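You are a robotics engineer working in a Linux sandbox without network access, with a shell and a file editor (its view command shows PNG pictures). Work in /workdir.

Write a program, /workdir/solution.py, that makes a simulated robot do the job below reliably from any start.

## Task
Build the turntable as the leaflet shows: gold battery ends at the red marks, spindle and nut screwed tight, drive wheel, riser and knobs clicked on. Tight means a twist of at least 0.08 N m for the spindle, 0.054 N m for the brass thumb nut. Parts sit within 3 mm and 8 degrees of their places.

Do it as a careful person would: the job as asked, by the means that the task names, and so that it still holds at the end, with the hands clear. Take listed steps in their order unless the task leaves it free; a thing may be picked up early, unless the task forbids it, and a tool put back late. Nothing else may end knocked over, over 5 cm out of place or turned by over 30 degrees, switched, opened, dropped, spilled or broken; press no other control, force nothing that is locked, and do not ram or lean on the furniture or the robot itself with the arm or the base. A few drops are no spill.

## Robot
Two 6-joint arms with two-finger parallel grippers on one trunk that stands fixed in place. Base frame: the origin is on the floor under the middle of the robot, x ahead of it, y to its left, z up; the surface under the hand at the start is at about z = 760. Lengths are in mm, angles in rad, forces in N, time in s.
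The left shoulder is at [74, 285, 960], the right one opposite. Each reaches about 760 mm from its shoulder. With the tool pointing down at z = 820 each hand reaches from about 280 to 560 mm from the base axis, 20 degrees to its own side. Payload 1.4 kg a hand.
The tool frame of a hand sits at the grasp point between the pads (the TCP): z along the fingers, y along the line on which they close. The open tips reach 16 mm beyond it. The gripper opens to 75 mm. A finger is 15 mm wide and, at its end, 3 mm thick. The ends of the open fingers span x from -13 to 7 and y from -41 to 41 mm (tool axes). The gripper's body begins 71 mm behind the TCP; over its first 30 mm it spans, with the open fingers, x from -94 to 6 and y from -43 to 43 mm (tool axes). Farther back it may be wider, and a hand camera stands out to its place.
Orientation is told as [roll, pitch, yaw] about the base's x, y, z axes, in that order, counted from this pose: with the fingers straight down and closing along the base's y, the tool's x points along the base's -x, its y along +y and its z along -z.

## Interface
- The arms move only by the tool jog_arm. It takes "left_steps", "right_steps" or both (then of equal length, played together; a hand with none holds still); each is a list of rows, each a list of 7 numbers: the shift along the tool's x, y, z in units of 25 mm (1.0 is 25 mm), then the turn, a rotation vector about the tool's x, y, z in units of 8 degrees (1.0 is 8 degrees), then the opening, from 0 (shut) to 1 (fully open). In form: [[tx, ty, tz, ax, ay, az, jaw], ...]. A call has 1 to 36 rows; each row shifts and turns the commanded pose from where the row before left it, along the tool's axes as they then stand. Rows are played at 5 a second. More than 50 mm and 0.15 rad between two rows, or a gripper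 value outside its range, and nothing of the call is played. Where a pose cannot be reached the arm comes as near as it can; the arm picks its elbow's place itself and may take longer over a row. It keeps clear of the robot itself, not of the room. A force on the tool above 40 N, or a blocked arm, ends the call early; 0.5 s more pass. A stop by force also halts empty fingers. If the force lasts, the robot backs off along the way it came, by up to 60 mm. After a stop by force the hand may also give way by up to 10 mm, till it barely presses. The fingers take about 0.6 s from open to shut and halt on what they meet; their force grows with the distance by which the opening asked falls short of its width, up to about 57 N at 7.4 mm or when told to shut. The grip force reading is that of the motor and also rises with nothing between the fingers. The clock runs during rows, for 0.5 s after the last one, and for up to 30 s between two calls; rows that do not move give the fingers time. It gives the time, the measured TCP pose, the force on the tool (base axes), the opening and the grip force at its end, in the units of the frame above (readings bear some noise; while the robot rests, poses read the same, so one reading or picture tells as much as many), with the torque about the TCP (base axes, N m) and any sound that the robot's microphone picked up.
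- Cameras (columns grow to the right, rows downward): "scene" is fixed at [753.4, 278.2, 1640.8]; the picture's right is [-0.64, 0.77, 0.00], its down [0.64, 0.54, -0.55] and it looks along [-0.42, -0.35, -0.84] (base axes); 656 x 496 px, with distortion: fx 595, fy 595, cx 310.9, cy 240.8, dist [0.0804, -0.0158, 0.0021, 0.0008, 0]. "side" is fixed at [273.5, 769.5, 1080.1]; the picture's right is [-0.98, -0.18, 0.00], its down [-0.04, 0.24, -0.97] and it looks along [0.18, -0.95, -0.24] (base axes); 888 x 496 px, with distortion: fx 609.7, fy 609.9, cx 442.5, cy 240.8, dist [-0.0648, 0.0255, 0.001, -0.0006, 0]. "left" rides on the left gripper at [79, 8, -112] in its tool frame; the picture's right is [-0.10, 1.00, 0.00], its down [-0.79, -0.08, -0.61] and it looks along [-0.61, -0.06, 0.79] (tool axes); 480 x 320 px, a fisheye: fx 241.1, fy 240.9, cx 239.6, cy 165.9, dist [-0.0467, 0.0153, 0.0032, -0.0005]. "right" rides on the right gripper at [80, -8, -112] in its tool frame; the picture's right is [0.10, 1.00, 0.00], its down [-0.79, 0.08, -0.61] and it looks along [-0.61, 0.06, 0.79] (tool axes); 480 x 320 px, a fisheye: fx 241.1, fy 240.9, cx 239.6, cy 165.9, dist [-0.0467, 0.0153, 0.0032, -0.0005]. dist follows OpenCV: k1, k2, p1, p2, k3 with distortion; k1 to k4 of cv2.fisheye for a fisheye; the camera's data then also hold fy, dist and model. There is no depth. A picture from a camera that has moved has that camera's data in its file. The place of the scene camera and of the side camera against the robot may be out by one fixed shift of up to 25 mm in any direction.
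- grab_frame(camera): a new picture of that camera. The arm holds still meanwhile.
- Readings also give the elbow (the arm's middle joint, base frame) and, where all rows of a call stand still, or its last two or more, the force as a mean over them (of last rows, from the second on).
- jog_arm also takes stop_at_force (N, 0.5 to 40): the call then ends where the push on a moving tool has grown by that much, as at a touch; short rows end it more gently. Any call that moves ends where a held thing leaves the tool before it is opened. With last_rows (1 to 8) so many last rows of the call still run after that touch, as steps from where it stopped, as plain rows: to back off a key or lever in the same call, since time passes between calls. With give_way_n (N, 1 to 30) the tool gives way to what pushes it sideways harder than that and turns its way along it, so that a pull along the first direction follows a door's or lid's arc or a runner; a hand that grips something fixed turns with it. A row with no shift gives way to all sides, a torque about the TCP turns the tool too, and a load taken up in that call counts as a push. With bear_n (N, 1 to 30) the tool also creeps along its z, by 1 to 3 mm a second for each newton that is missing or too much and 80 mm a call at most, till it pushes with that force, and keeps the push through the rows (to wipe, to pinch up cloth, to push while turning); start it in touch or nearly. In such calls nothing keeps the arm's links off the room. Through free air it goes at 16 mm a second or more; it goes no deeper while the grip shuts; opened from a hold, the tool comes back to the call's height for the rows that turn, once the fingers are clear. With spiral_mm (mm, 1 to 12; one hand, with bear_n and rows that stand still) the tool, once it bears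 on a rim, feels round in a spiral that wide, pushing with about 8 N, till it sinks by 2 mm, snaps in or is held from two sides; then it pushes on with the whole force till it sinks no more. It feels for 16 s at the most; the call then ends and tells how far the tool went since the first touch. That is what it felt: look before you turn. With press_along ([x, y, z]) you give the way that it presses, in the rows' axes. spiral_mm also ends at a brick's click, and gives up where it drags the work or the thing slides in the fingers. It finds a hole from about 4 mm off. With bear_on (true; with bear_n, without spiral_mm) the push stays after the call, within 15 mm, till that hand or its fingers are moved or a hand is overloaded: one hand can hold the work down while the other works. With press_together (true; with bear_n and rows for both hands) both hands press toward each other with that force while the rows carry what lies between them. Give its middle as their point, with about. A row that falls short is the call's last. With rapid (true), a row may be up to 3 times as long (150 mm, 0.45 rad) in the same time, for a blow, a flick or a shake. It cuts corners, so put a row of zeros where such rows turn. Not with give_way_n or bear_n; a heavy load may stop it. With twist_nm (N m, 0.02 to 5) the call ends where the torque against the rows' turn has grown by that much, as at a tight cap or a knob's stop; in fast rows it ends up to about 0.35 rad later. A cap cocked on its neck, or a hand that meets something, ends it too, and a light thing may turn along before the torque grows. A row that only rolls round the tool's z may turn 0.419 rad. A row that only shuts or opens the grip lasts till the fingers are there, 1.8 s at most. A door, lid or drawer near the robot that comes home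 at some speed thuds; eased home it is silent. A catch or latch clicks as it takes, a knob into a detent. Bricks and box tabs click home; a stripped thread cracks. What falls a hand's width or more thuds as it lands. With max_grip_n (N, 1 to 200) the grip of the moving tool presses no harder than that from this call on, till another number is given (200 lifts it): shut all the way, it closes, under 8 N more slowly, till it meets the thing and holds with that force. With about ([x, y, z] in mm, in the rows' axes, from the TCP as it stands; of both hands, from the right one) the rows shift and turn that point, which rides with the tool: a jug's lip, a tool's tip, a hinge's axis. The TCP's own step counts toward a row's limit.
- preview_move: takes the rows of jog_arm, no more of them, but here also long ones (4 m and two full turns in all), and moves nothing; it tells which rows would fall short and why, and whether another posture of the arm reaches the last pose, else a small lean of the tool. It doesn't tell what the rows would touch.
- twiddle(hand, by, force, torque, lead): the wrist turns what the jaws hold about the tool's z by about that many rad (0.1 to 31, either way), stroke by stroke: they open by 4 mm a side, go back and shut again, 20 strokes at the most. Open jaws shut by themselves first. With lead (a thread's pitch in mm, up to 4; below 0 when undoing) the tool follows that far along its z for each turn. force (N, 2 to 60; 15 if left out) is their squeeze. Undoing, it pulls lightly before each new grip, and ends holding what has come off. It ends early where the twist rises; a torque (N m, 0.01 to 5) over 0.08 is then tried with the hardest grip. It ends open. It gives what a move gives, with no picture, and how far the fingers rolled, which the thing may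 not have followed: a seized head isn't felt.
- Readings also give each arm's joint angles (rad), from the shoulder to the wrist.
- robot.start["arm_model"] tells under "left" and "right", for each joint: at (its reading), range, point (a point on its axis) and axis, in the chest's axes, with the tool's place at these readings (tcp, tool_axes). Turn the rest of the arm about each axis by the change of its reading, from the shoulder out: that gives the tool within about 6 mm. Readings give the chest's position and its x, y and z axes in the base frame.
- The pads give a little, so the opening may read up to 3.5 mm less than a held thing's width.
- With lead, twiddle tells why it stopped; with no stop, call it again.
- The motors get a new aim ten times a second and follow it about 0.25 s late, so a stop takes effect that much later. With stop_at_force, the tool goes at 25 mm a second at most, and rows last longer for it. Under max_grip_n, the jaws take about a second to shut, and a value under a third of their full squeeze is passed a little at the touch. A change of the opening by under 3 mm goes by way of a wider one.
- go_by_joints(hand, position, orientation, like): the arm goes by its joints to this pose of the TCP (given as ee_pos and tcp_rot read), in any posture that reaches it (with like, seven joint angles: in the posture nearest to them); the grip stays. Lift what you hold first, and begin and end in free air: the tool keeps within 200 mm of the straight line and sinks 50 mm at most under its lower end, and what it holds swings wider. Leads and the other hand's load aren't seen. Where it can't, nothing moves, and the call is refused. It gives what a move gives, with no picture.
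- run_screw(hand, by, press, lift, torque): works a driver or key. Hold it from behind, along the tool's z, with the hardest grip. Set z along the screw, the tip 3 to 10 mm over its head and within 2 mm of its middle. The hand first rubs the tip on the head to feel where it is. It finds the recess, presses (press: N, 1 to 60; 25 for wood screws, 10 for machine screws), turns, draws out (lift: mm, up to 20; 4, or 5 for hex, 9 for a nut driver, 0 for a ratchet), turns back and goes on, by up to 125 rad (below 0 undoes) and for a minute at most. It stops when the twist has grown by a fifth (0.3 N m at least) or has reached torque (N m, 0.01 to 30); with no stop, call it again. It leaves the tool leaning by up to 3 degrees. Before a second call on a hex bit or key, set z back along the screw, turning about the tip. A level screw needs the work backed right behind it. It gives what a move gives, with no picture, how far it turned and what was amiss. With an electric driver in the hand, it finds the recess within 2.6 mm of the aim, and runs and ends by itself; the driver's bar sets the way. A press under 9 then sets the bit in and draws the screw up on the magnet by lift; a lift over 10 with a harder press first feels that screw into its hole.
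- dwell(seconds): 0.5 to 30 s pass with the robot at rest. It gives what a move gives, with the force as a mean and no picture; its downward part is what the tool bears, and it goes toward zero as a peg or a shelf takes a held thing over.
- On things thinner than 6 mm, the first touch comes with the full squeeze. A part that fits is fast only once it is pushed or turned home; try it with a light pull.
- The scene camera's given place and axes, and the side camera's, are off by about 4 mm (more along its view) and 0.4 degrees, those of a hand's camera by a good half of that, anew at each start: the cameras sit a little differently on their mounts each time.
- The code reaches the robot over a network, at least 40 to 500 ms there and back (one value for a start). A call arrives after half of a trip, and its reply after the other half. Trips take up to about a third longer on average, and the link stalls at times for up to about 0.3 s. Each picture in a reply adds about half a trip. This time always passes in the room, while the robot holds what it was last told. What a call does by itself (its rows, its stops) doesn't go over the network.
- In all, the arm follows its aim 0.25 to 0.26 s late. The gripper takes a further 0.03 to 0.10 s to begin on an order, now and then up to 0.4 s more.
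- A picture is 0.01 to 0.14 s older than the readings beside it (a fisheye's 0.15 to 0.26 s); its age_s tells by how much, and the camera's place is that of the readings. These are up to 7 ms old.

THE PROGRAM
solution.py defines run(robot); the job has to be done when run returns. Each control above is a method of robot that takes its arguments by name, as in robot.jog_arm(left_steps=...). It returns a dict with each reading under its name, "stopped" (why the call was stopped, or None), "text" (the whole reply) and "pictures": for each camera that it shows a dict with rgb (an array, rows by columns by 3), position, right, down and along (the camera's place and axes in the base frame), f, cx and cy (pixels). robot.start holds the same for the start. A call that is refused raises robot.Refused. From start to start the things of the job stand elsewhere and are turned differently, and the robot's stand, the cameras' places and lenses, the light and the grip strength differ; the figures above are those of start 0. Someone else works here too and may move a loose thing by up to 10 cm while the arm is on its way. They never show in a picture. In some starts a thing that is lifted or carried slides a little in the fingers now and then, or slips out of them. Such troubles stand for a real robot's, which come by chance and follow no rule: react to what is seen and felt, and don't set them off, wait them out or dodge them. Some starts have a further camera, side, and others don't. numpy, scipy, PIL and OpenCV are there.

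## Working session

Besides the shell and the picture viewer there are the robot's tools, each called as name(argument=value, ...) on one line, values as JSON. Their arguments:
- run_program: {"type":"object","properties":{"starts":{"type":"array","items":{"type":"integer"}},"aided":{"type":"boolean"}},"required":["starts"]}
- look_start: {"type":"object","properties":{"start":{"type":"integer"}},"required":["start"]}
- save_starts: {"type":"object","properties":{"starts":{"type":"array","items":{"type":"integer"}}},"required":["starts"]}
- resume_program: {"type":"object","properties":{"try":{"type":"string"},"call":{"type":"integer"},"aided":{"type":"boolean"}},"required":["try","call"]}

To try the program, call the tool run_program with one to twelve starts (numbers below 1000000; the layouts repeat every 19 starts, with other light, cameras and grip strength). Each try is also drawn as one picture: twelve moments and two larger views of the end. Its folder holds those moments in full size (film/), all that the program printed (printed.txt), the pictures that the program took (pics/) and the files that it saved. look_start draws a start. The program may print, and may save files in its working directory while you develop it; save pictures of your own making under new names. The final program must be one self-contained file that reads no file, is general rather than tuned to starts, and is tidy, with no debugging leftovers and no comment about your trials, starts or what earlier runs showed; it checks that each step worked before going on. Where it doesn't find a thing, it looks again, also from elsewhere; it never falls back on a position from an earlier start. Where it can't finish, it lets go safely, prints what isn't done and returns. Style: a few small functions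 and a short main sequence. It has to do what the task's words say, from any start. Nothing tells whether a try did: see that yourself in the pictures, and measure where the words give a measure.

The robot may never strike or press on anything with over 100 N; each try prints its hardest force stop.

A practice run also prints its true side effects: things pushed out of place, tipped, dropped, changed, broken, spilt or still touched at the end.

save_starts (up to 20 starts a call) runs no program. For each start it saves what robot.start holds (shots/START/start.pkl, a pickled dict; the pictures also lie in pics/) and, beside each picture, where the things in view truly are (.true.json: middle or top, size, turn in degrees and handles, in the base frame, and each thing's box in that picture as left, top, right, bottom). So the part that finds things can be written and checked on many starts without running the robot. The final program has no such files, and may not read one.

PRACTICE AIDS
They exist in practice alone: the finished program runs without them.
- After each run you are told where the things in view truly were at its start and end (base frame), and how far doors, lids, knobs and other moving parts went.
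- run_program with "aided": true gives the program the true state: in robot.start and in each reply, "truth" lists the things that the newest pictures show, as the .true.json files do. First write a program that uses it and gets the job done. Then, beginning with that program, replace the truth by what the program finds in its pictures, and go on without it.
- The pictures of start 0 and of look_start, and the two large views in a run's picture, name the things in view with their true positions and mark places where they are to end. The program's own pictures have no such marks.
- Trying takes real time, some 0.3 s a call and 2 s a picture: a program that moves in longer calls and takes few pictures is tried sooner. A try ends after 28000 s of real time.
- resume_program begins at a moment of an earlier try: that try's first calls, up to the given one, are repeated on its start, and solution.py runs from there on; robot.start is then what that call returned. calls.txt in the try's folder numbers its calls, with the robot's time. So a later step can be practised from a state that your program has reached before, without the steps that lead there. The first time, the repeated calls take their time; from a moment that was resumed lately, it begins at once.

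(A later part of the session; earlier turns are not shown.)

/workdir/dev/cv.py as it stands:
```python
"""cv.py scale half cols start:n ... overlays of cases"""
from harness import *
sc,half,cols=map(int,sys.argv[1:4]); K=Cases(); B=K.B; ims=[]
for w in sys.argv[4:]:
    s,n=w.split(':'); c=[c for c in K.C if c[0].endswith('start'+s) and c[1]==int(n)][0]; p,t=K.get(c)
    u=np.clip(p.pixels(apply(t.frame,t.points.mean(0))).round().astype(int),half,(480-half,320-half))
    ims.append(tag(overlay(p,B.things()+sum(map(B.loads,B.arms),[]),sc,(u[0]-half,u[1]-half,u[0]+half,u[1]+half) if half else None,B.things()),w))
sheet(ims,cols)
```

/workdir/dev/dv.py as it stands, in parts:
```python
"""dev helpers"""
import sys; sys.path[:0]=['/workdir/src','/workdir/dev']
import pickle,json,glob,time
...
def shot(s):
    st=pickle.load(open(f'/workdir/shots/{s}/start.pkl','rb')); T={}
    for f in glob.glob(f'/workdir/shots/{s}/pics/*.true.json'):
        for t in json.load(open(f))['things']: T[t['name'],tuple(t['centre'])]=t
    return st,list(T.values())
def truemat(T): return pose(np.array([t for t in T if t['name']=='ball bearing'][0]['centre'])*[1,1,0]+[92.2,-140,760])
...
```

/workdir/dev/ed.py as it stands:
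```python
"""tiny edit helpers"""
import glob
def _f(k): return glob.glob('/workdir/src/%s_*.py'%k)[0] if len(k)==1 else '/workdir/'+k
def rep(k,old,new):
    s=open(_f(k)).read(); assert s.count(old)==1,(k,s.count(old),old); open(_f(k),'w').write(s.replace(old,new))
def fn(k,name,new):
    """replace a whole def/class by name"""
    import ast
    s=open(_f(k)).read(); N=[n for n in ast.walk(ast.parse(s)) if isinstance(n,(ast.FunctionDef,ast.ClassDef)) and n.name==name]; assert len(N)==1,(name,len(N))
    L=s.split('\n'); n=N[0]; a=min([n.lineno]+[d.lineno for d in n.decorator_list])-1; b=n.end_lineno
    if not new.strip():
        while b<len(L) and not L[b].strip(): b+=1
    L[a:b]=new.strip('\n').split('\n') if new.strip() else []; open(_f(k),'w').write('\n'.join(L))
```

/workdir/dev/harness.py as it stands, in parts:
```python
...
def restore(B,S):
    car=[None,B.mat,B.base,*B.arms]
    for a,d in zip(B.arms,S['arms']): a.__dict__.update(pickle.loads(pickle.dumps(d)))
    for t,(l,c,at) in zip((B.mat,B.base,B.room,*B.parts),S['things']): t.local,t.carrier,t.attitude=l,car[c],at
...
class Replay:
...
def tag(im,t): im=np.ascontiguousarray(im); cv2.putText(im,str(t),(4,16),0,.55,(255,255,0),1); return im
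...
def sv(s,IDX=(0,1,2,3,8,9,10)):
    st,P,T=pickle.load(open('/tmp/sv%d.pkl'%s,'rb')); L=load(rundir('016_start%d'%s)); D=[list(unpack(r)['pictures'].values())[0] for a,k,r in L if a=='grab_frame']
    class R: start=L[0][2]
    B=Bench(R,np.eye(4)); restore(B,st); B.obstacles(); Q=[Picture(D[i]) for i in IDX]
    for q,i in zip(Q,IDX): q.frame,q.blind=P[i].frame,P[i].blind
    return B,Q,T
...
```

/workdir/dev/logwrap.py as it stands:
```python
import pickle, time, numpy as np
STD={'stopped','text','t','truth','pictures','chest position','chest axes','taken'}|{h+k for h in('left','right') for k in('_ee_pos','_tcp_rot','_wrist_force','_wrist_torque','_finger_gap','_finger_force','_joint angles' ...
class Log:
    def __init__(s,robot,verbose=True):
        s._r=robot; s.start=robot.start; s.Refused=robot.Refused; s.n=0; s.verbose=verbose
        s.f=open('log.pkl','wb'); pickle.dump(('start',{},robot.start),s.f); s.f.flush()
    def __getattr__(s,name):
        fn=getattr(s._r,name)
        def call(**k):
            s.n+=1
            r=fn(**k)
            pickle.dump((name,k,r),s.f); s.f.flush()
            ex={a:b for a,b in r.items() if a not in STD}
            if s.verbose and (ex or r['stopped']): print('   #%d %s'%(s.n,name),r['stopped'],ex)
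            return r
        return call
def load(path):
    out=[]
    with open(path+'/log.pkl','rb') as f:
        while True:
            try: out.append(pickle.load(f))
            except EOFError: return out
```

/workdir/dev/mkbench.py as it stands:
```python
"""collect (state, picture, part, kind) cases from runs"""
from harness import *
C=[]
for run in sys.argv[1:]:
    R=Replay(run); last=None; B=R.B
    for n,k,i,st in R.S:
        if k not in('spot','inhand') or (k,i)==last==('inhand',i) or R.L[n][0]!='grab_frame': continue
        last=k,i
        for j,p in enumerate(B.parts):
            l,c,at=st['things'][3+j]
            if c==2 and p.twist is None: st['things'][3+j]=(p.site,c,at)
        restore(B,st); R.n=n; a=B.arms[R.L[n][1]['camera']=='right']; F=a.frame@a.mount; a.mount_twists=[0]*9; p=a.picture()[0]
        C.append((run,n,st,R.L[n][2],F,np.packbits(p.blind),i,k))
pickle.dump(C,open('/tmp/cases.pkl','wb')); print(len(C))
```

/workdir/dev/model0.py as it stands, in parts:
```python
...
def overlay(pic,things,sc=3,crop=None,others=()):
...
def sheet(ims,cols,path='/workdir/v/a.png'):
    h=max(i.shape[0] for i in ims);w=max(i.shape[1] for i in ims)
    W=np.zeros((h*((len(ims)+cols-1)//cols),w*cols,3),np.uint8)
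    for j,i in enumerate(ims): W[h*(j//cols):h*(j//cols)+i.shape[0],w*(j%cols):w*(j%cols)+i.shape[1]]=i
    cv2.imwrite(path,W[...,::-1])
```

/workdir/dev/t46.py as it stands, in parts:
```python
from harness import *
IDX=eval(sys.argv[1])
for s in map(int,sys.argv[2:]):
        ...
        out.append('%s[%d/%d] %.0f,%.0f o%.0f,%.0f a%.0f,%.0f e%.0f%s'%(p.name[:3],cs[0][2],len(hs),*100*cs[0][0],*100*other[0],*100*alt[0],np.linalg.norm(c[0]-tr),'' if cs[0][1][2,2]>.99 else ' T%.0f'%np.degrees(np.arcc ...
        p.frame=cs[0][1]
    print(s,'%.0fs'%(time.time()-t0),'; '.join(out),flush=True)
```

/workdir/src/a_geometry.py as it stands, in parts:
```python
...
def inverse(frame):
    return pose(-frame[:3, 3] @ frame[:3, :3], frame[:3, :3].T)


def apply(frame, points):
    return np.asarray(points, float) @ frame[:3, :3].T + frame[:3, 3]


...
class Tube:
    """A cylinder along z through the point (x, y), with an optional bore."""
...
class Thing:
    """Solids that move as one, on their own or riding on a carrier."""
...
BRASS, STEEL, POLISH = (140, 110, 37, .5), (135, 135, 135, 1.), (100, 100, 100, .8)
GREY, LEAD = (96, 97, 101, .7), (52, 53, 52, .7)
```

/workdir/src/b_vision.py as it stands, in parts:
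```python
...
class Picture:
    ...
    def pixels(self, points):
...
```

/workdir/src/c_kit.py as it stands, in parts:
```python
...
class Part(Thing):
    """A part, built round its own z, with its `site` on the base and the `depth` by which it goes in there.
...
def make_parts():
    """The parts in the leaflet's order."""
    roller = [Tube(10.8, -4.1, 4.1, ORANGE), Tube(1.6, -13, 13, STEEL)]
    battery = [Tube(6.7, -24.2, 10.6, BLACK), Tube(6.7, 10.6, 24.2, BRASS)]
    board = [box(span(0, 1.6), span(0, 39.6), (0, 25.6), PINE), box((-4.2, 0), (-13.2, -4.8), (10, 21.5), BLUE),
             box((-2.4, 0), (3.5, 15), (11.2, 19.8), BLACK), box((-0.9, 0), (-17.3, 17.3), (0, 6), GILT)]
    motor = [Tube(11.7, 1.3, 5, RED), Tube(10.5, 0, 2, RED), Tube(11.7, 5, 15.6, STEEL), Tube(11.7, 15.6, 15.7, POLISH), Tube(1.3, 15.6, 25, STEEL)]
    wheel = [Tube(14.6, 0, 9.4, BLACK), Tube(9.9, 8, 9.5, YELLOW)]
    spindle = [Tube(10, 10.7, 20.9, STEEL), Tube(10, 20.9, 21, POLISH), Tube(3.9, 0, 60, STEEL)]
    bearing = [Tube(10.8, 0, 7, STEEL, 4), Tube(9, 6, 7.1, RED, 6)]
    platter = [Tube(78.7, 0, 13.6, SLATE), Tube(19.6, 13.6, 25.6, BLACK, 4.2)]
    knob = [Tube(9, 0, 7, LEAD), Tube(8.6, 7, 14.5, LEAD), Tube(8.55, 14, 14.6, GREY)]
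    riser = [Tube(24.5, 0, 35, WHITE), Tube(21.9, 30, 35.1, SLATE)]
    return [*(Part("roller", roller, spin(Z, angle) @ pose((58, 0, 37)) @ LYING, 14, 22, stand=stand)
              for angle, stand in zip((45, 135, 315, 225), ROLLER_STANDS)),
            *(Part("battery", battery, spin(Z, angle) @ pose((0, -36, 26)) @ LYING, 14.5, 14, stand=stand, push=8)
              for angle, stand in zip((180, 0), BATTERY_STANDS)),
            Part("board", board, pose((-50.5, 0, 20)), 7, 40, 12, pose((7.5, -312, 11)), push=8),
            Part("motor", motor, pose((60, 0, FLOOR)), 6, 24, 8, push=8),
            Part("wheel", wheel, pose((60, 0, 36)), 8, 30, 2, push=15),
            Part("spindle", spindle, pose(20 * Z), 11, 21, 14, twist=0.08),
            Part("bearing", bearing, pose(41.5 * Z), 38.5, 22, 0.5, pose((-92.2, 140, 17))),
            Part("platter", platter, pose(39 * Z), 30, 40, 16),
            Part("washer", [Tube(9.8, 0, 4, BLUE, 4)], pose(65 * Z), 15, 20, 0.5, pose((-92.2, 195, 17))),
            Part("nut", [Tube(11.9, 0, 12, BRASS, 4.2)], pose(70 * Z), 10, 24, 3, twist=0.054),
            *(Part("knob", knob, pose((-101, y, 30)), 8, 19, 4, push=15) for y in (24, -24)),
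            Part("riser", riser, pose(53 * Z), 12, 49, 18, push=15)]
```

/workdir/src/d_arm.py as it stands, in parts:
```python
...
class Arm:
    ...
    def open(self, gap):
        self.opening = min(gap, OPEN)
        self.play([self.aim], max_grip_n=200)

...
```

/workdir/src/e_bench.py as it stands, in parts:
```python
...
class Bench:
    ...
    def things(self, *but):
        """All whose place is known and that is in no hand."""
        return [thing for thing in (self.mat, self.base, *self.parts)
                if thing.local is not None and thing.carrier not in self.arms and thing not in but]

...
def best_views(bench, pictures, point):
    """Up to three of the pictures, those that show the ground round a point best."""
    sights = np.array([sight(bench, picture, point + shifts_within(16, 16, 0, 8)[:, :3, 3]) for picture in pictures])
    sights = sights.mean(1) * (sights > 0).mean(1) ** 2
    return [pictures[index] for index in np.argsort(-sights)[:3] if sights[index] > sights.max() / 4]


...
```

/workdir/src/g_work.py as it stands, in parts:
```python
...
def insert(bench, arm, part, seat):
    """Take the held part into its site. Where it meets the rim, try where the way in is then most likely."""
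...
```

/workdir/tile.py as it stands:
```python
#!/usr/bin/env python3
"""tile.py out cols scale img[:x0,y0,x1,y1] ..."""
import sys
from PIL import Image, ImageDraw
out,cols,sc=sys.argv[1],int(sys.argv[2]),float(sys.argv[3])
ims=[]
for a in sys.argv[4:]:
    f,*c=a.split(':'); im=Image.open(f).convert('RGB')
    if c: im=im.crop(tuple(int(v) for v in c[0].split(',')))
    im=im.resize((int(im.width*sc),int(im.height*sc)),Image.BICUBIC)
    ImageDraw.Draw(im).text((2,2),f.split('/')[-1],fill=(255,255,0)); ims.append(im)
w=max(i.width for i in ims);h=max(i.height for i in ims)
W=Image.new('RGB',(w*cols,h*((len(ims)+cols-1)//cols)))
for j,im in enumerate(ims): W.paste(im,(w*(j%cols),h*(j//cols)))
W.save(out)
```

```bash
cd /workdir; python3 - <<'EOF'
import sys; sys.path.insert(0,'/workdir/dev')
from ed import *
rep('a','GREY, LEAD = (96, 97, 101, .7), (52, 53, 52, .7)','GREY, LEAD, BRONZE = (96, 97, 101, .7), (52, 53, 52, .7), (66, 48, 14, .7)')
rep('c','Part("nut", [Tube(11.9, 0, 12, BRASS, 4.2)],','Part("nut", nut,')
rep('c','    knob = [','    nut = [Tube(11.9, 0, 11.9, BRONZE, 4.2), Tube(11.85, 11, 12, BRASS, 4.25)]\n    knob = [')
rep('dev/t46.py',"        p.frame=cs[0][1]\n","""        for x,y in zip(cs,c):
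            if np.linalg.norm(y-c[0])>12 and x[0].sum()>.78 and p is not B.parts[-3]:
                g=Thing('g',p.solids,x[1]); m=apply(x[1],p.middle)
                for q in best_views(B,P,m)[:2]:
                    u=np.clip(q.pixels(m).round().astype(int),30,(450,290)); ims.append(tag(overlay(q,[g],4,(u[0]-30,u[1]-30,u[0]+30,u[1]+30),B.things()),'%d %s %.0f,%.0f'%(s,p.name,*100*x[0])))
                break
        p.frame=cs[0][1]
""")
rep('dev/t46.py','IDX=eval','ims=[]; IDX=eval')
open('/workdir/dev/t46.py','a').write("if ims: sheet(ims,8,'/workdir/v/fp%s.png'%sys.argv[2])\n")
EOF
cd dev; python3 t46.py "[0,1,2,3,8,9,10]" 1 3 5 7 8 | grep -o "^[0-9]* \|nut[^;]*" | tr '\n' ' ' & python3 t46.py "[0,1,2,3,8,9,10]" 12 13 14 16 17 | grep -o "^[0-9]* \|nut[^;]*" | tr '\n' ' '; wait; cd ..; python3 tile.py v/a.png 1 1 v/fp1.png v/fp12.png
```

```text
1  nut[0/1] 90,31 o0,0 a87,26 e1 3  nut[0/2] 90,42 o29,-35 a90,40 e1 5  nut[0/2] 84,47 o40,-7 a77,44 e2 7  nut[0/1] 88,38 o0,0 a85,33 e1 8  nut[0/1] 76,53 o0,0 a48,40 e1 12  nut[0/2] 81,38 o33,-25 a74,44 e1 13  nut[0/1] 85,52 o45,2 a80,47 e1 14  nut[0/1] 83,44 o0,0 a80,39 e1 16  nut[0/2] 90,41 o59,-4 a88,36 e0 17  nut[0/1] 87,42 o0,0 a84,38 e1 
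```

View /workdir/v/a.png

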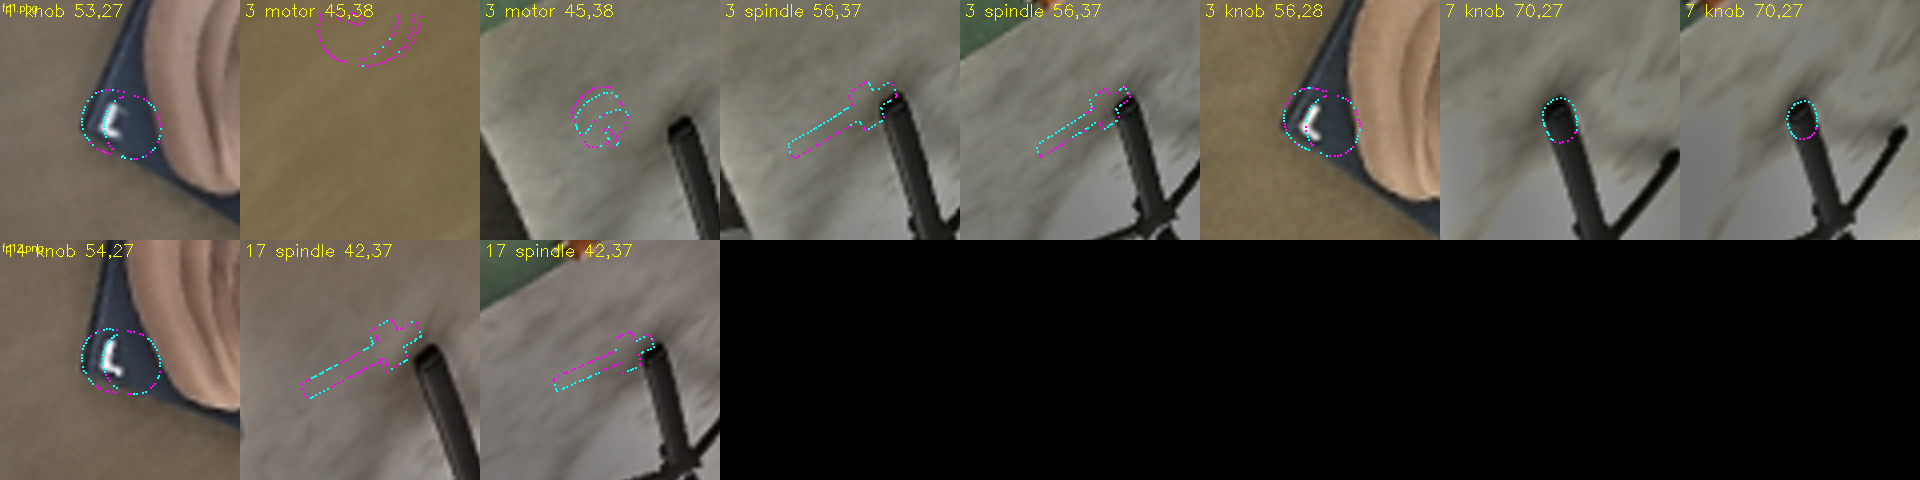

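```bash
cd /workdir
cat > dev/t49.py <<'EOF'
from harness import *
def rep(B,T,lab):
    M=truemat(T)@inverse(B.mat.frame); print(lab,*[(apply(M,a.shoulder+a.error[18:])).round() for a in B.arms],[np.sqrt(np.diag(a.doubt))[18:].round(1) for a in B.arms])
for s in(1,3,5,7,8,12,13,14,16,17):
    B,P,T=sv(s); rep(B,T,s)
for s in(0,2,12):
    R=Replay('012_start%d'%s)
    for n in(18,120,290,900):
        restore(R.B,[x for x in R.S if x[0]<=n][-1][3]); rep(R.B,shot(s)[1],(s,n))
EOF
cd dev; python3 t49.py; grep -h "PRESSED\|PLAN" ../runs/012*/notes.txt | awk '$2=="PLAN"{n=$3} $2=="PRESSED"{split($3,a,","); h[n]=h[n] " " a[3]} END{for(k in h) print k, h[k]}' | tr -d ']'
```

```text
1 [ 63. 295. 953.] [  52. -299.  959.] [array([0.7, 0.6, 3. ]), array([1.1, 0.9, 4.2])]
3 [ 62. 296. 961.] [  67. -301.  966.] [array([0.7, 0.5, 2.7]), array([1.8, 1.7, 4.2])]
5 [ 62. 300. 960.] [  77. -299.  961.] [array([1. , 0.9, 2.8]), array([1.3, 1.3, 3.8])]
7 [ 61. 295. 952.] [  58. -305.  957.] [array([0.7, 0.5, 2.8]), array([1.9, 1.8, 3.8])]
8 [ 61. 306. 957.] [  55. -302.  958.] [array([1.3, 1.3, 4. ]), array([0.9, 0.7, 2.8])]
12 [ 84. 301. 951.] [  51. -297.  966.] [array([0.5, 0.4, 2. ]), array([2. , 1.5, 3.9])]
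13 [ 74. 301. 965.] [  65. -299.  969.] [array([0.6, 0.4, 2.9]), array([1.3, 1. , 3.5])]
14 [ 69. 296. 954.] [  77. -298.  962.] [array([1. , 0.8, 3.4]), array([1.1, 1. , 4.1])]
16 [ 43. 300. 962.] [  67. -304.  962.] [array([0.9, 0.8, 3.4]), array([1.1, 0.9, 3.5])]
17 [ 68. 301. 945.] [  55. -297.  955.] [array([0.7, 0.5, 2.5]), array([1.1, 1.3, 2. ])]
(0, 18) [ 58. 297. 966.] [  61. -292.  962.] [array([1.6, 1.5, 4.5]), array([1.5, 1.4, 1.7])]
(0, 120) [ 58. 297. 966.] [  65. -303.  963.] [array([1.6, 1.5, 4.5]), array([0.5, 0.3, 1.1])]
(0, 290) [ 56. 296. 964.] [  64. -302.  962.] [array([1. , 0.7, 1.7]), array([0.3, 0.2, 0.7])]
(0, 900) [ 60. 295. 959.] [  62. -303.  961.] [array([0.4, 0.3, 0.5]), array([0.2, 0.2, 0.6])]
(2, 18) [ 66. 298. 961.] [  56. -291.  967.] [array([1. , 0.7, 4.1]), array([2.3, 1.7, 3.9])]
(2, 120) [ 67. 298. 974.] [  60. -295.  963.] [array([0.9, 0.7, 1.6]), array([0.5, 0.4, 0.9])]
(2, 290) [ 63. 296. 963.] [  59. -295.  963.] [array([0.4, 0.3, 0.8]), array([0.4, 0.2, 0.7])]
(2, 900) [ 67. 298. 959.] [  59. -295.  963.] [array([0.3, 0.2, 0.4]), array([0.4, 0.2, 0.7])]
(12, 18) [ 86. 301. 962.] [  47. -296.  964.] [array([0.8, 0.6, 2.6]), array([2.8, 1.9, 4. ])]
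(12, 120) [ 84. 299. 962.] [  46. -301.  962.] [array([0.5, 0.3, 0.9]), array([1.3, 0.5, 1.3])]
(12, 290) [ 83. 299. 958.] [  48. -302.  964.] [array([0.4, 0.3, 0.7]), array([1.1, 0.3, 0.8])]
(12, 900) [ 83. 302. 955.] [  48. -302.  964.] [array([0.2, 0.1, 0.4]), array([1.1, 0.3, 0.8])]
battery  -0.1 -0. 0.2 -0. 0.8
platter  23.8 3.7 -0.9
spindle  6.5 8.3 8.2
nut  8. 8.6 8.9
washer  -0.1 1.9 -0.3
wheel  -0.6 -2.1 -0.4
board  0.5 -0.
motor  0. 4.2 2.5
roller  -1.3 0.4 -0.3 -1.2 0.6 0.2 0.6 1.1 -1.4 -0.6 1.6 1.2
riser  -0.2 -1.4 0.
bearing  -0.7 -1. 0.7
knob  0.5 1.8
```

```bash
cd /workdir; wc -l src/*.py dev/harness.py
```

```text
  219 src/a_geometry.py
  173 src/b_vision.py
  130 src/c_kit.py
  237 src/d_arm.py
  185 src/e_bench.py
  125 src/f_plan.py
  157 src/g_work.py
  166 dev/harness.py
 1392 total
```

```bash
cd /workdir; cat src/a_geometry.py src/b_vision.py
```

```text
import copy
import functools
import itertools

import cv2
import numpy as np
from scipy.linalg import block_diag
from scipy.sparse.csgraph import dijkstra
from scipy.spatial import ConvexHull
from scipy.spatial.transform import Rotation

X, Y, Z = np.eye(3)


# ---------------------------------------------------------------- poses

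def pose(place=(0, 0, 0), turn=(0, 0, 0)):
    """A 4x4 pose from a place and either a rotation vector or a rotation matrix."""
    result = np.eye(4)
    result[:3, :3] = turn if np.ndim(turn) == 2 else cv2.Rodrigues(np.array(turn, float))[0]
    result[:3, 3] = place
    return result


def poses(places, turns):
    """Many poses from places and rotation vectors."""
    result = np.tile(np.eye(4), (len(turns), 1, 1))
    result[:, :3, :3], result[:, :3, 3] = Rotation.from_rotvec(turns).as_matrix(), places
    return result


def spin(axis, degrees):
    return pose(turn=np.asarray(axis) * np.radians(degrees))


def raised(frame, height):
    return pose(height * Z) @ frame


def inverse(frame):
    return pose(-frame[:3, 3] @ frame[:3, :3], frame[:3, :3].T)


def apply(frame, points):
    return np.asarray(points, float) @ frame[:3, :3].T + frame[:3, 3]


def turn_of(frame):
    return Rotation.from_matrix(frame[:3, :3]).as_rotvec()


def nudged(frame, twist):
    """The frame shifted by twist[:3] and turned about its own origin by twist[3:]."""
    return pose(frame[:3, 3] + twist[:3], pose(turn=twist[3:])[:3, :3] @ frame[:3, :3])


def twist_between(start, end):
    return np.r_[end[:3, 3] - start[:3, 3], turn_of(end[:3, :3] @ start[:3, :3].T)]


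def shifts_within(x, y, z, step):
    """Pure shifts on a grid that reaches so far to either side."""
    places = np.stack(np.meshgrid(*(np.arange(-(far // step), far // step + 1) * step for far in (x, y, z))), -1)
    return poses(places.reshape(-1, 3), np.zeros((places.size // 3, 3)))


def unit(vectors):
    return vectors / (np.linalg.norm(vectors, axis=-1, keepdims=True) + 1e-12)


# ---------------------------------------------------------------- solids

class Block:
    """The convex hull of some corners."""

    def __init__(self, corners, colour):
        self.corners, self.colour = np.array(corners, float), colour
        hull = ConvexHull(self.corners)
        self.planes = np.unique(hull.equations.round(7), axis=0)
        self.centre = self.corners.mean(0)
        self.radius = np.linalg.norm(self.corners - self.centre, axis=1).max()
        points, tangents = [], []
        creases = {tuple(sorted(set(hull.simplices[i]) & set(hull.simplices[j])))
                   for i, others in enumerate(hull.neighbors) for j in others
                   if hull.equations[i, :3] @ hull.equations[j, :3] < 0.9999}
        for a, b in self.corners[sorted(creases)]:
            count = int(np.linalg.norm(b - a) + 1.37)
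            points.append(a + np.outer(np.arange(count) + 0.5, b - a) / count)
            tangents.append(np.tile(unit(b - a), (count, 1)))
        self.points, self.tangents = np.vstack(points), np.vstack(tangents)

    def outline(self, eye):
        return self.points, self.tangents

    def hit(self, eye, rays):
        """How far each ray runs from the eye to the solid; infinite where it misses."""
        slope = rays @ self.planes[:, :3].T + 1e-12
        reach = -(self.planes[:, :3] @ eye + self.planes[:, 3]) / slope
        enter = np.where(slope < 0, reach, 0).max(1)
        leave = np.where(slope > 0, reach, np.inf).min(1)
        return np.where(enter < leave, enter, np.inf)

    def distance(self, points):
        return (points @ self.planes[:, :3].T + self.planes[:, 3]).max(1)


class Tube:
    """A cylinder along z through the point (x, y), with an optional bore."""

    def __init__(self, outer, bottom, top, colour, bore=0.0, x=0.0, y=0.0):
        self.outer, self.bore, self.colour = outer, bore, colour
        self.half = (top - bottom) / 2
        self.centre = np.array([x, y, (top + bottom) / 2])
        self.radius = np.hypot(outer, self.half)
        points, tangents = [], []
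        for radius in filter(None, (outer, bore)):
            angles = np.linspace(0, 2 * np.pi, int(6 * radius + 8.37), endpoint=False)
            ring = np.c_[np.cos(angles), np.sin(angles), 0 * angles]
            points += [self.centre + radius * ring + side * self.half * Z for side in (1, -1)]
            tangents += [np.cross(Z, ring)] * 2
        self.points, self.tangents = np.vstack(points), np.vstack(tangents)

    def outline(self, eye):
        away = eye - self.centre
        spread = np.arccos(min(1.0, self.outer / np.hypot(*away[:2])))
        count = int(2 * self.half + 1.37)
        heights = np.outer((2 * np.arange(count) + 1) / count - 1, self.half * Z)
        flanks = [self.centre + heights + self.outer * np.array([np.cos(angle), np.sin(angle), 0])
                  for angle in np.arctan2(away[1], away[0]) + np.array([spread, -spread])]
        return np.vstack([self.points, *flanks]), np.vstack([self.tangents, np.tile(Z, (2 * count, 1))])

    def hit(self, eye, rays):
        eye = eye - self.centre
        flat = rays[:, 0] ** 2 + rays[:, 1] ** 2 + 1e-12
        nearest = -(rays[:, :2] @ eye[:2]) / flat

        def chord(radius):
            return np.sqrt(np.maximum(nearest ** 2 - (eye[:2] @ eye[:2] - radius ** 2) / flat, 0))

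        caps = (np.array([[self.half], [-self.half]]) - eye[2]) / (rays[:, 2] + 1e-12)
        wall, hole = chord(self.outer), chord(self.bore)
        enter = np.maximum(caps.min(0), nearest - wall)
        enter = np.where(abs(enter - nearest) < hole, nearest + hole, enter)
        return np.where((0 < enter) & (enter < np.minimum(caps.max(0), nearest + wall)), enter, np.inf)

    def distance(self, points):
        points = points - self.centre
        out = np.hypot(points[:, 0], points[:, 1])
        wall = np.maximum(out - self.outer, self.bore - out) if self.bore else out - self.outer
        return np.maximum(wall, abs(points[:, 2]) - self.half)


def box(xs, ys, zs, colour, frame=np.eye(4)):
    return Block(apply(frame, [(x, y, z) for x in xs for y in ys for z in zs]), colour)


def span(middle, width):
    return middle - width / 2, middle + width / 2


class Thing:
    """Solids that move as one, on their own or riding on a carrier."""

    def __init__(self, name, solids, frame=np.eye(4)):
        self.name, self.solids, self.carrier, self.local = name, solids, None, frame
        self.centres = np.array([solid.centre for solid in solids])
        self.radii = np.array([solid.radius for solid in solids])

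    @property
    def frame(self):
        return self.carrier.frame @ self.local if self.carrier else self.local

    @frame.setter
    def frame(self, frame):
        frame = inverse(self.carrier.frame) @ frame if self.carrier else frame
        self.local = pose(frame[:3, 3], turn_of(frame))

    def ride_on(self, carrier):
        frame, self.carrier = self.frame, carrier
        self.frame = frame


def clearance(thing, frame, others, enough=15.0):
    """About how near a thing at that frame comes to the others, up to `enough`."""
    for other in others:
        relative = inverse(other.frame) @ frame
        apart = np.linalg.norm(apply(relative, thing.centres)[:, None] - other.centres, axis=2)
        for solid, near in zip(thing.solids, apart - thing.radii[:, None] - other.radii < enough):
            if near.any():
                points, back = apply(relative, solid.points[::3]), inverse(relative)
                for index in np.flatnonzero(near & (solid.distance(apply(back, other.centres)) < other.radii + enough)):
                    facing = other.solids[index]
                    enough = min(enough, facing.distance(points).min(), solid.distance(apply(back, facing.points[::4])).min())
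    return enough


def trace(things, eye, rays):
    """Depth and colour of what each ray meets first; rays that meet nothing get the table's colour."""
    depth, colour = np.full(len(rays), np.inf), np.tile(TABLE, (len(rays), 1))
    for thing in things:
        own_eye, own_rays = apply(inverse(thing.frame), eye), rays @ thing.frame[:3, :3]
        towards = thing.centres - own_eye
        margins = (towards ** 2).sum(1) - thing.radii ** 2
        passing = towards @ own_rays.T > np.where(margins > 0, abs(margins) ** 0.5, -np.inf)[:, None]
        for index in np.flatnonzero(passing.any(1)):
            near, solid = np.flatnonzero(passing[index]), thing.solids[index]
            reach = solid.hit(own_eye, own_rays[near])
            first = reach < depth[near]
            depth[near[first]], colour[near[first]] = reach[first], solid.colour
    return depth, colour


# Red, green, blue and how far the brightness depends on what the surface mirrors.
TABLE, GREEN, WOOD = (97, 87, 71, 0.), (77, 100, 84, 0.), (140, 116, 80, .4)
WHITE, BLACK, SLATE = (155, 154, 150, 0.), (37, 38, 38, 0.), (63, 65, 68, 0.)
RED, ORANGE, YELLOW = (140, 52, 50, 0.), (155, 84, 37, .5), (196, 166, 45, 0.)
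BLUE, PINE, GILT = (55, 86, 140, 0.), (28, 69, 40, 0.), (75, 80, 35, 0.)
BRASS, STEEL, POLISH = (140, 110, 37, .5), (135, 135, 135, 1.), (100, 100, 100, .8)
GREY, LEAD, BRONZE = (96, 97, 101, .7), (52, 53, 52, .7), (66, 48, 14, .7)
from a_geometry import *


# ---------------------------------------------------------------- pictures

def tint(colours):
    """Colours on a scale where hue counts for much and brightness for little."""
    colours = np.asarray(colours, np.float32)[..., :3] + 12
    brightness = colours.mean(-1, keepdims=True)
    return colours / brightness + 0.06 * np.log(brightness)


class Picture:
    """A camera picture with its lens; `frame` is where the camera is believed to have been."""

    def __init__(self, data):
        self.focal = np.array([data["f"], data.get("fy", data["f"])])
        self.middle = np.array([data["cx"], data["cy"]])
        self.fisheye = data.get("model") == "fisheye"
        self.bend = np.array(data.get("dist", np.zeros(5)), float)
        axes = Rotation.from_matrix(np.transpose([data["right"], data["down"], data["along"]]))
        self.frame = self.told = pose(data["position"], axes.as_matrix())
        rgb = np.asarray(data["rgb"], np.float32)
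        self.rgb = 120 * rgb / (cv2.GaussianBlur(rgb.mean(2), (0, 0), 12)[..., None] + 20)
        self.green = (rgb[..., 1] > 1.15 * rgb[..., 0]) & (rgb[..., 1] > 1.05 * rgb[..., 2]) & (rgb[..., 1] > 50)
        self.tints = tint(rgb * GREEN[:3] / np.median(rgb[self.green], axis=0) if self.green.sum() > 2000 else rgb)
        self.smooth = cv2.GaussianBlur(self.rgb, (0, 0), 0.6)
        self.blind, self.blurred = np.zeros(self.rgb.shape[:2], np.uint8), {}

    def pixels(self, points):
        x, y, z = np.moveaxis(apply(inverse(self.frame), points), -1, 0)
        k = self.bend
        if self.fisheye:
            out = np.hypot(x, y) + 1e-9
            angle = np.arctan2(out, z)
            scale = angle * np.polyval([*k[::-1], 1], angle ** 2) / out
            return np.stack([x * scale, y * scale], -1) * self.focal + self.middle
        x, y = x / np.maximum(z, 1), y / np.maximum(z, 1)
        out = np.minimum(x * x + y * y, 1.5)
        scale = np.polyval([k[4], k[1], k[0], 1], out) + 2 * (k[2] * y + k[3] * x)
        return np.stack([x * scale + k[3] * out, y * scale + k[2] * out], -1) * self.focal + self.middle

    def shows(self, pixels):
        height, width = self.blind.shape
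        column = np.clip(np.rint(pixels[..., 0]), 0, width - 1).astype(int)
        row = np.clip(np.rint(pixels[..., 1]), 0, height - 1).astype(int)
        inside = (column > 2) & (column < width - 3) & (row > 2) & (row < height - 3)
        if self.fisheye:
            inside &= np.hypot(column - width / 2, row - height / 2) < 0.49 * width
        return inside & (self.blind[row, column] == 0)

    def sample(self, pixels, image=None, method=cv2.INTER_CUBIC):
        """Colours at a two-dimensional array of pixel positions."""
        return cv2.remap(self.smooth if image is None else image, pixels.astype(np.float32), None,
                         method, borderMode=cv2.BORDER_REPLICATE)

    def slopes(self, blur):
        if blur not in self.blurred:
            image = cv2.GaussianBlur(self.rgb, (0, 0), blur)
            self.blurred[blur] = cv2.Sobel(image, -1, 1, 0) / 8, cv2.Sobel(image, -1, 0, 1) / 8
        return self.blurred[blur]

    def cover(self, thing):
        """Leave out what this thing hides."""
        for solid in thing.solids:
            corners = self.pixels(apply(thing.frame, solid.points[::2]))
            cv2.fillConvexPoly(self.blind, cv2.convexHull(np.rint(corners).astype(np.int32)), 1)
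        self.blind = cv2.dilate(self.blind, np.ones((7, 7), np.uint8))


class Edges:
    """Points on those edges of `things` that a picture should show, with the step in colour across each."""

    def __init__(self, picture, things, others=(), spacing=2.0):
        self.picture, self.things = picture, list(things)
        eye, everything = picture.frame[:3, 3], [*things, *others]
        outlines = [(number, *solid.outline(apply(inverse(thing.frame), eye)))
                    for number, thing in enumerate(things) for solid in thing.solids]
        self.owner = np.concatenate([np.full(len(points), number) for number, points, _ in outlines])
        self.local = np.vstack([np.stack([points, points + 0.1 * along], 1) for _, points, along in outlines])
        points, pixels, _ = self.lay()
        rays = unit(points[:, 0] - eye)
        across = np.cross(rays, unit(points[:, 1] - points[:, 0]))
        keep = np.flatnonzero(picture.shows(pixels) & (np.linalg.norm(across, axis=1) > 0.2))
        keep = keep[trace(everything, eye, rays[keep])[0] > np.linalg.norm(points[keep, 0] - eye, axis=1) - 0.3]
        sides = rays[keep] + np.multiply.outer([-1.2, -0.1, 0.1, 1.2], unit(across[keep])) / picture.focal[0]
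        colours = trace(everything, eye, unit(sides).reshape(-1, 3))[1].reshape(4, len(keep), 4)
        steps = np.linalg.norm(np.diff(colours, axis=0), axis=2)
        clean = np.flatnonzero((steps[1] > 15) & (np.maximum(steps[0], steps[2]) < 0.5 * steps[1]))
        clean = clean[np.unique(np.rint(pixels[keep[clean]] / spacing) @ (1, 4096), return_index=True)[1]]
        self.owner, self.local = self.owner[keep[clean]], self.local[keep[clean]]
        self.step = unit((colours[2] - colours[1])[clean, :3])
        self.shine = colours[1:3, clean, 3].max(0)

    def lay(self):
        """The edge points in the room (each with a neighbour along its edge), their pixels and pixel normals."""
        frames = np.array([thing.frame for thing in self.things])[self.owner]
        points = self.local @ frames[:, :3, :3].transpose(0, 2, 1) + frames[:, None, :3, 3]
        pixels = self.picture.pixels(points)
        return points, pixels[:, 0], unit((pixels[:, 1] - pixels[:, 0])[:, ::-1] * (-1, 1))

    def likeness(self, slopes):
        """How well colour slopes (points by samples by colours) agree with the expected steps."""
        size = np.linalg.norm(slopes, axis=-1)
        agreed = np.maximum(np.einsum("ijk,ik->ij", slopes, self.step), 0)
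        return np.maximum(agreed ** 2 / (size + 1e-6), size * self.shine[:, None] ** 2)

    def measure(self, pixels, normals, reach):
        """Offset along the normal to the best edge within reach, and that edge's strength."""
        offsets = np.arange(-reach - 1, reach + 1.01, 0.5)
        line = pixels[:, None] + offsets[:, None] * normals[:, None]
        aside = normals[:, None, ::-1] * (-0.6, 0.6)
        profile = (self.picture.sample(line + aside) + self.picture.sample(line - aside)) / 2
        score = self.likeness(profile[:, 2:] - profile[:, :-2])
        left, middle, right = score[:, :-2], score[:, 1:-1], score[:, 2:]
        offsets = offsets[2:-2]
        peaks = middle * ((middle >= left) & (middle > right))
        best = np.arange(len(pixels)), np.argmax(peaks * np.exp(-(offsets / reach) ** 2), axis=1)
        finer = 0.25 * (left[best] - right[best]) / (left[best] - 2 * middle[best] + right[best] - 1e-6)
        return offsets[best[1]] + np.clip(finer, -0.5, 0.5), peaks[best]

    def align(self, doubts, reaches=(5, 3, 2)):
        """Move the camera and the things in `doubts` (body: covariance of its pose) till the edges fit.

        Gives the covariances that remain, and notes in `found` which edge points the picture bears out."""
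        self.found = np.zeros(len(self.owner), bool)
        if len(self.owner) < 8:
            return doubts
        priors = [body.frame for body in doubts]
        spread, moved = block_diag(*doubts.values()), np.zeros(6 * len(doubts))
        for reach in reaches:
            points, pixels, normals = self.lay()
            offsets, strength = self.measure(pixels, normals, reach)
            shift = ((self.picture.pixels(points[:, :1] + np.eye(3) / 100) - pixels[:, None]) * normals[:, None]).sum(2)
            slopes = 100 * np.hstack([np.c_[shift, np.cross(points[:, 0] - body.frame[:3, 3], shift)]
                                      * self.carried_by(body)[:, None] for body in doubts])
            offsets = offsets + slopes @ moved
            for scale in (reach, reach / 2, reach / 4, reach / 4):
                weights = 4 * strength ** 2 / (strength ** 2 + 60) / (1 + ((offsets - slopes @ moved) / scale) ** 2) ** 2
                remaining = np.linalg.solve(np.eye(len(moved)) + spread @ (slopes.T * weights) @ slopes, spread)
                moved = remaining @ slopes.T @ (weights * offsets)
            for body, prior, twist in zip(doubts, priors, moved.reshape(-1, 6)):
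                body.frame = nudged(prior, twist)
        self.found = (abs(offsets - slopes @ moved) < 0.9) & (strength > 3)
        return {body: remaining[6 * i:6 * i + 6, 6 * i:6 * i + 6] for i, body in enumerate(doubts)}

    def carried_by(self, body):
        if body is self.picture:
            return np.full(len(self.owner), -1)
        return np.array([body in (thing, thing.carrier) for thing in self.things])[self.owner]

    def scores(self, motions, blur):
        """How well the edges match the blurred picture, from 0 to 1, after each of these motions."""
        if len(self.owner) < 8:
            return np.zeros(len(motions))
        if len(motions) > 1500:
            return np.concatenate([self.scores(half, blur) for half in np.array_split(motions, 2)])
        points, _, normals = self.lay()
        pixels = self.picture.pixels((motions[:, :3, :3] @ points[:, 0].T).transpose(2, 0, 1) + motions[:, :3, 3])
        slopes = sum(self.picture.sample(pixels, image, cv2.INTER_LINEAR) * normal[:, None, None].astype(np.float32)
                     for image, normal in zip(self.picture.slopes(blur), normals.T))
        strength = self.likeness(slopes) * self.picture.shows(pixels)
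        return (strength / (strength + 8 / blur)).mean(0)

    def share(self, thing=None, credit=0):
        """The part of a thing's edge points, or of all, that the last alignment found, with so many more counted as found."""
        found = self.found if thing is None else self.found[self.carried_by(thing)]
        return (found.sum() + credit) / max(len(found) + credit, 12)


def doubt(shift, degrees):
    """A pose covariance from the likely shifts and turns, each one number or one for each axis."""
    return np.diag(np.r_[np.ones(3) * shift, np.ones(3) * np.radians(degrees)] ** 2)
```

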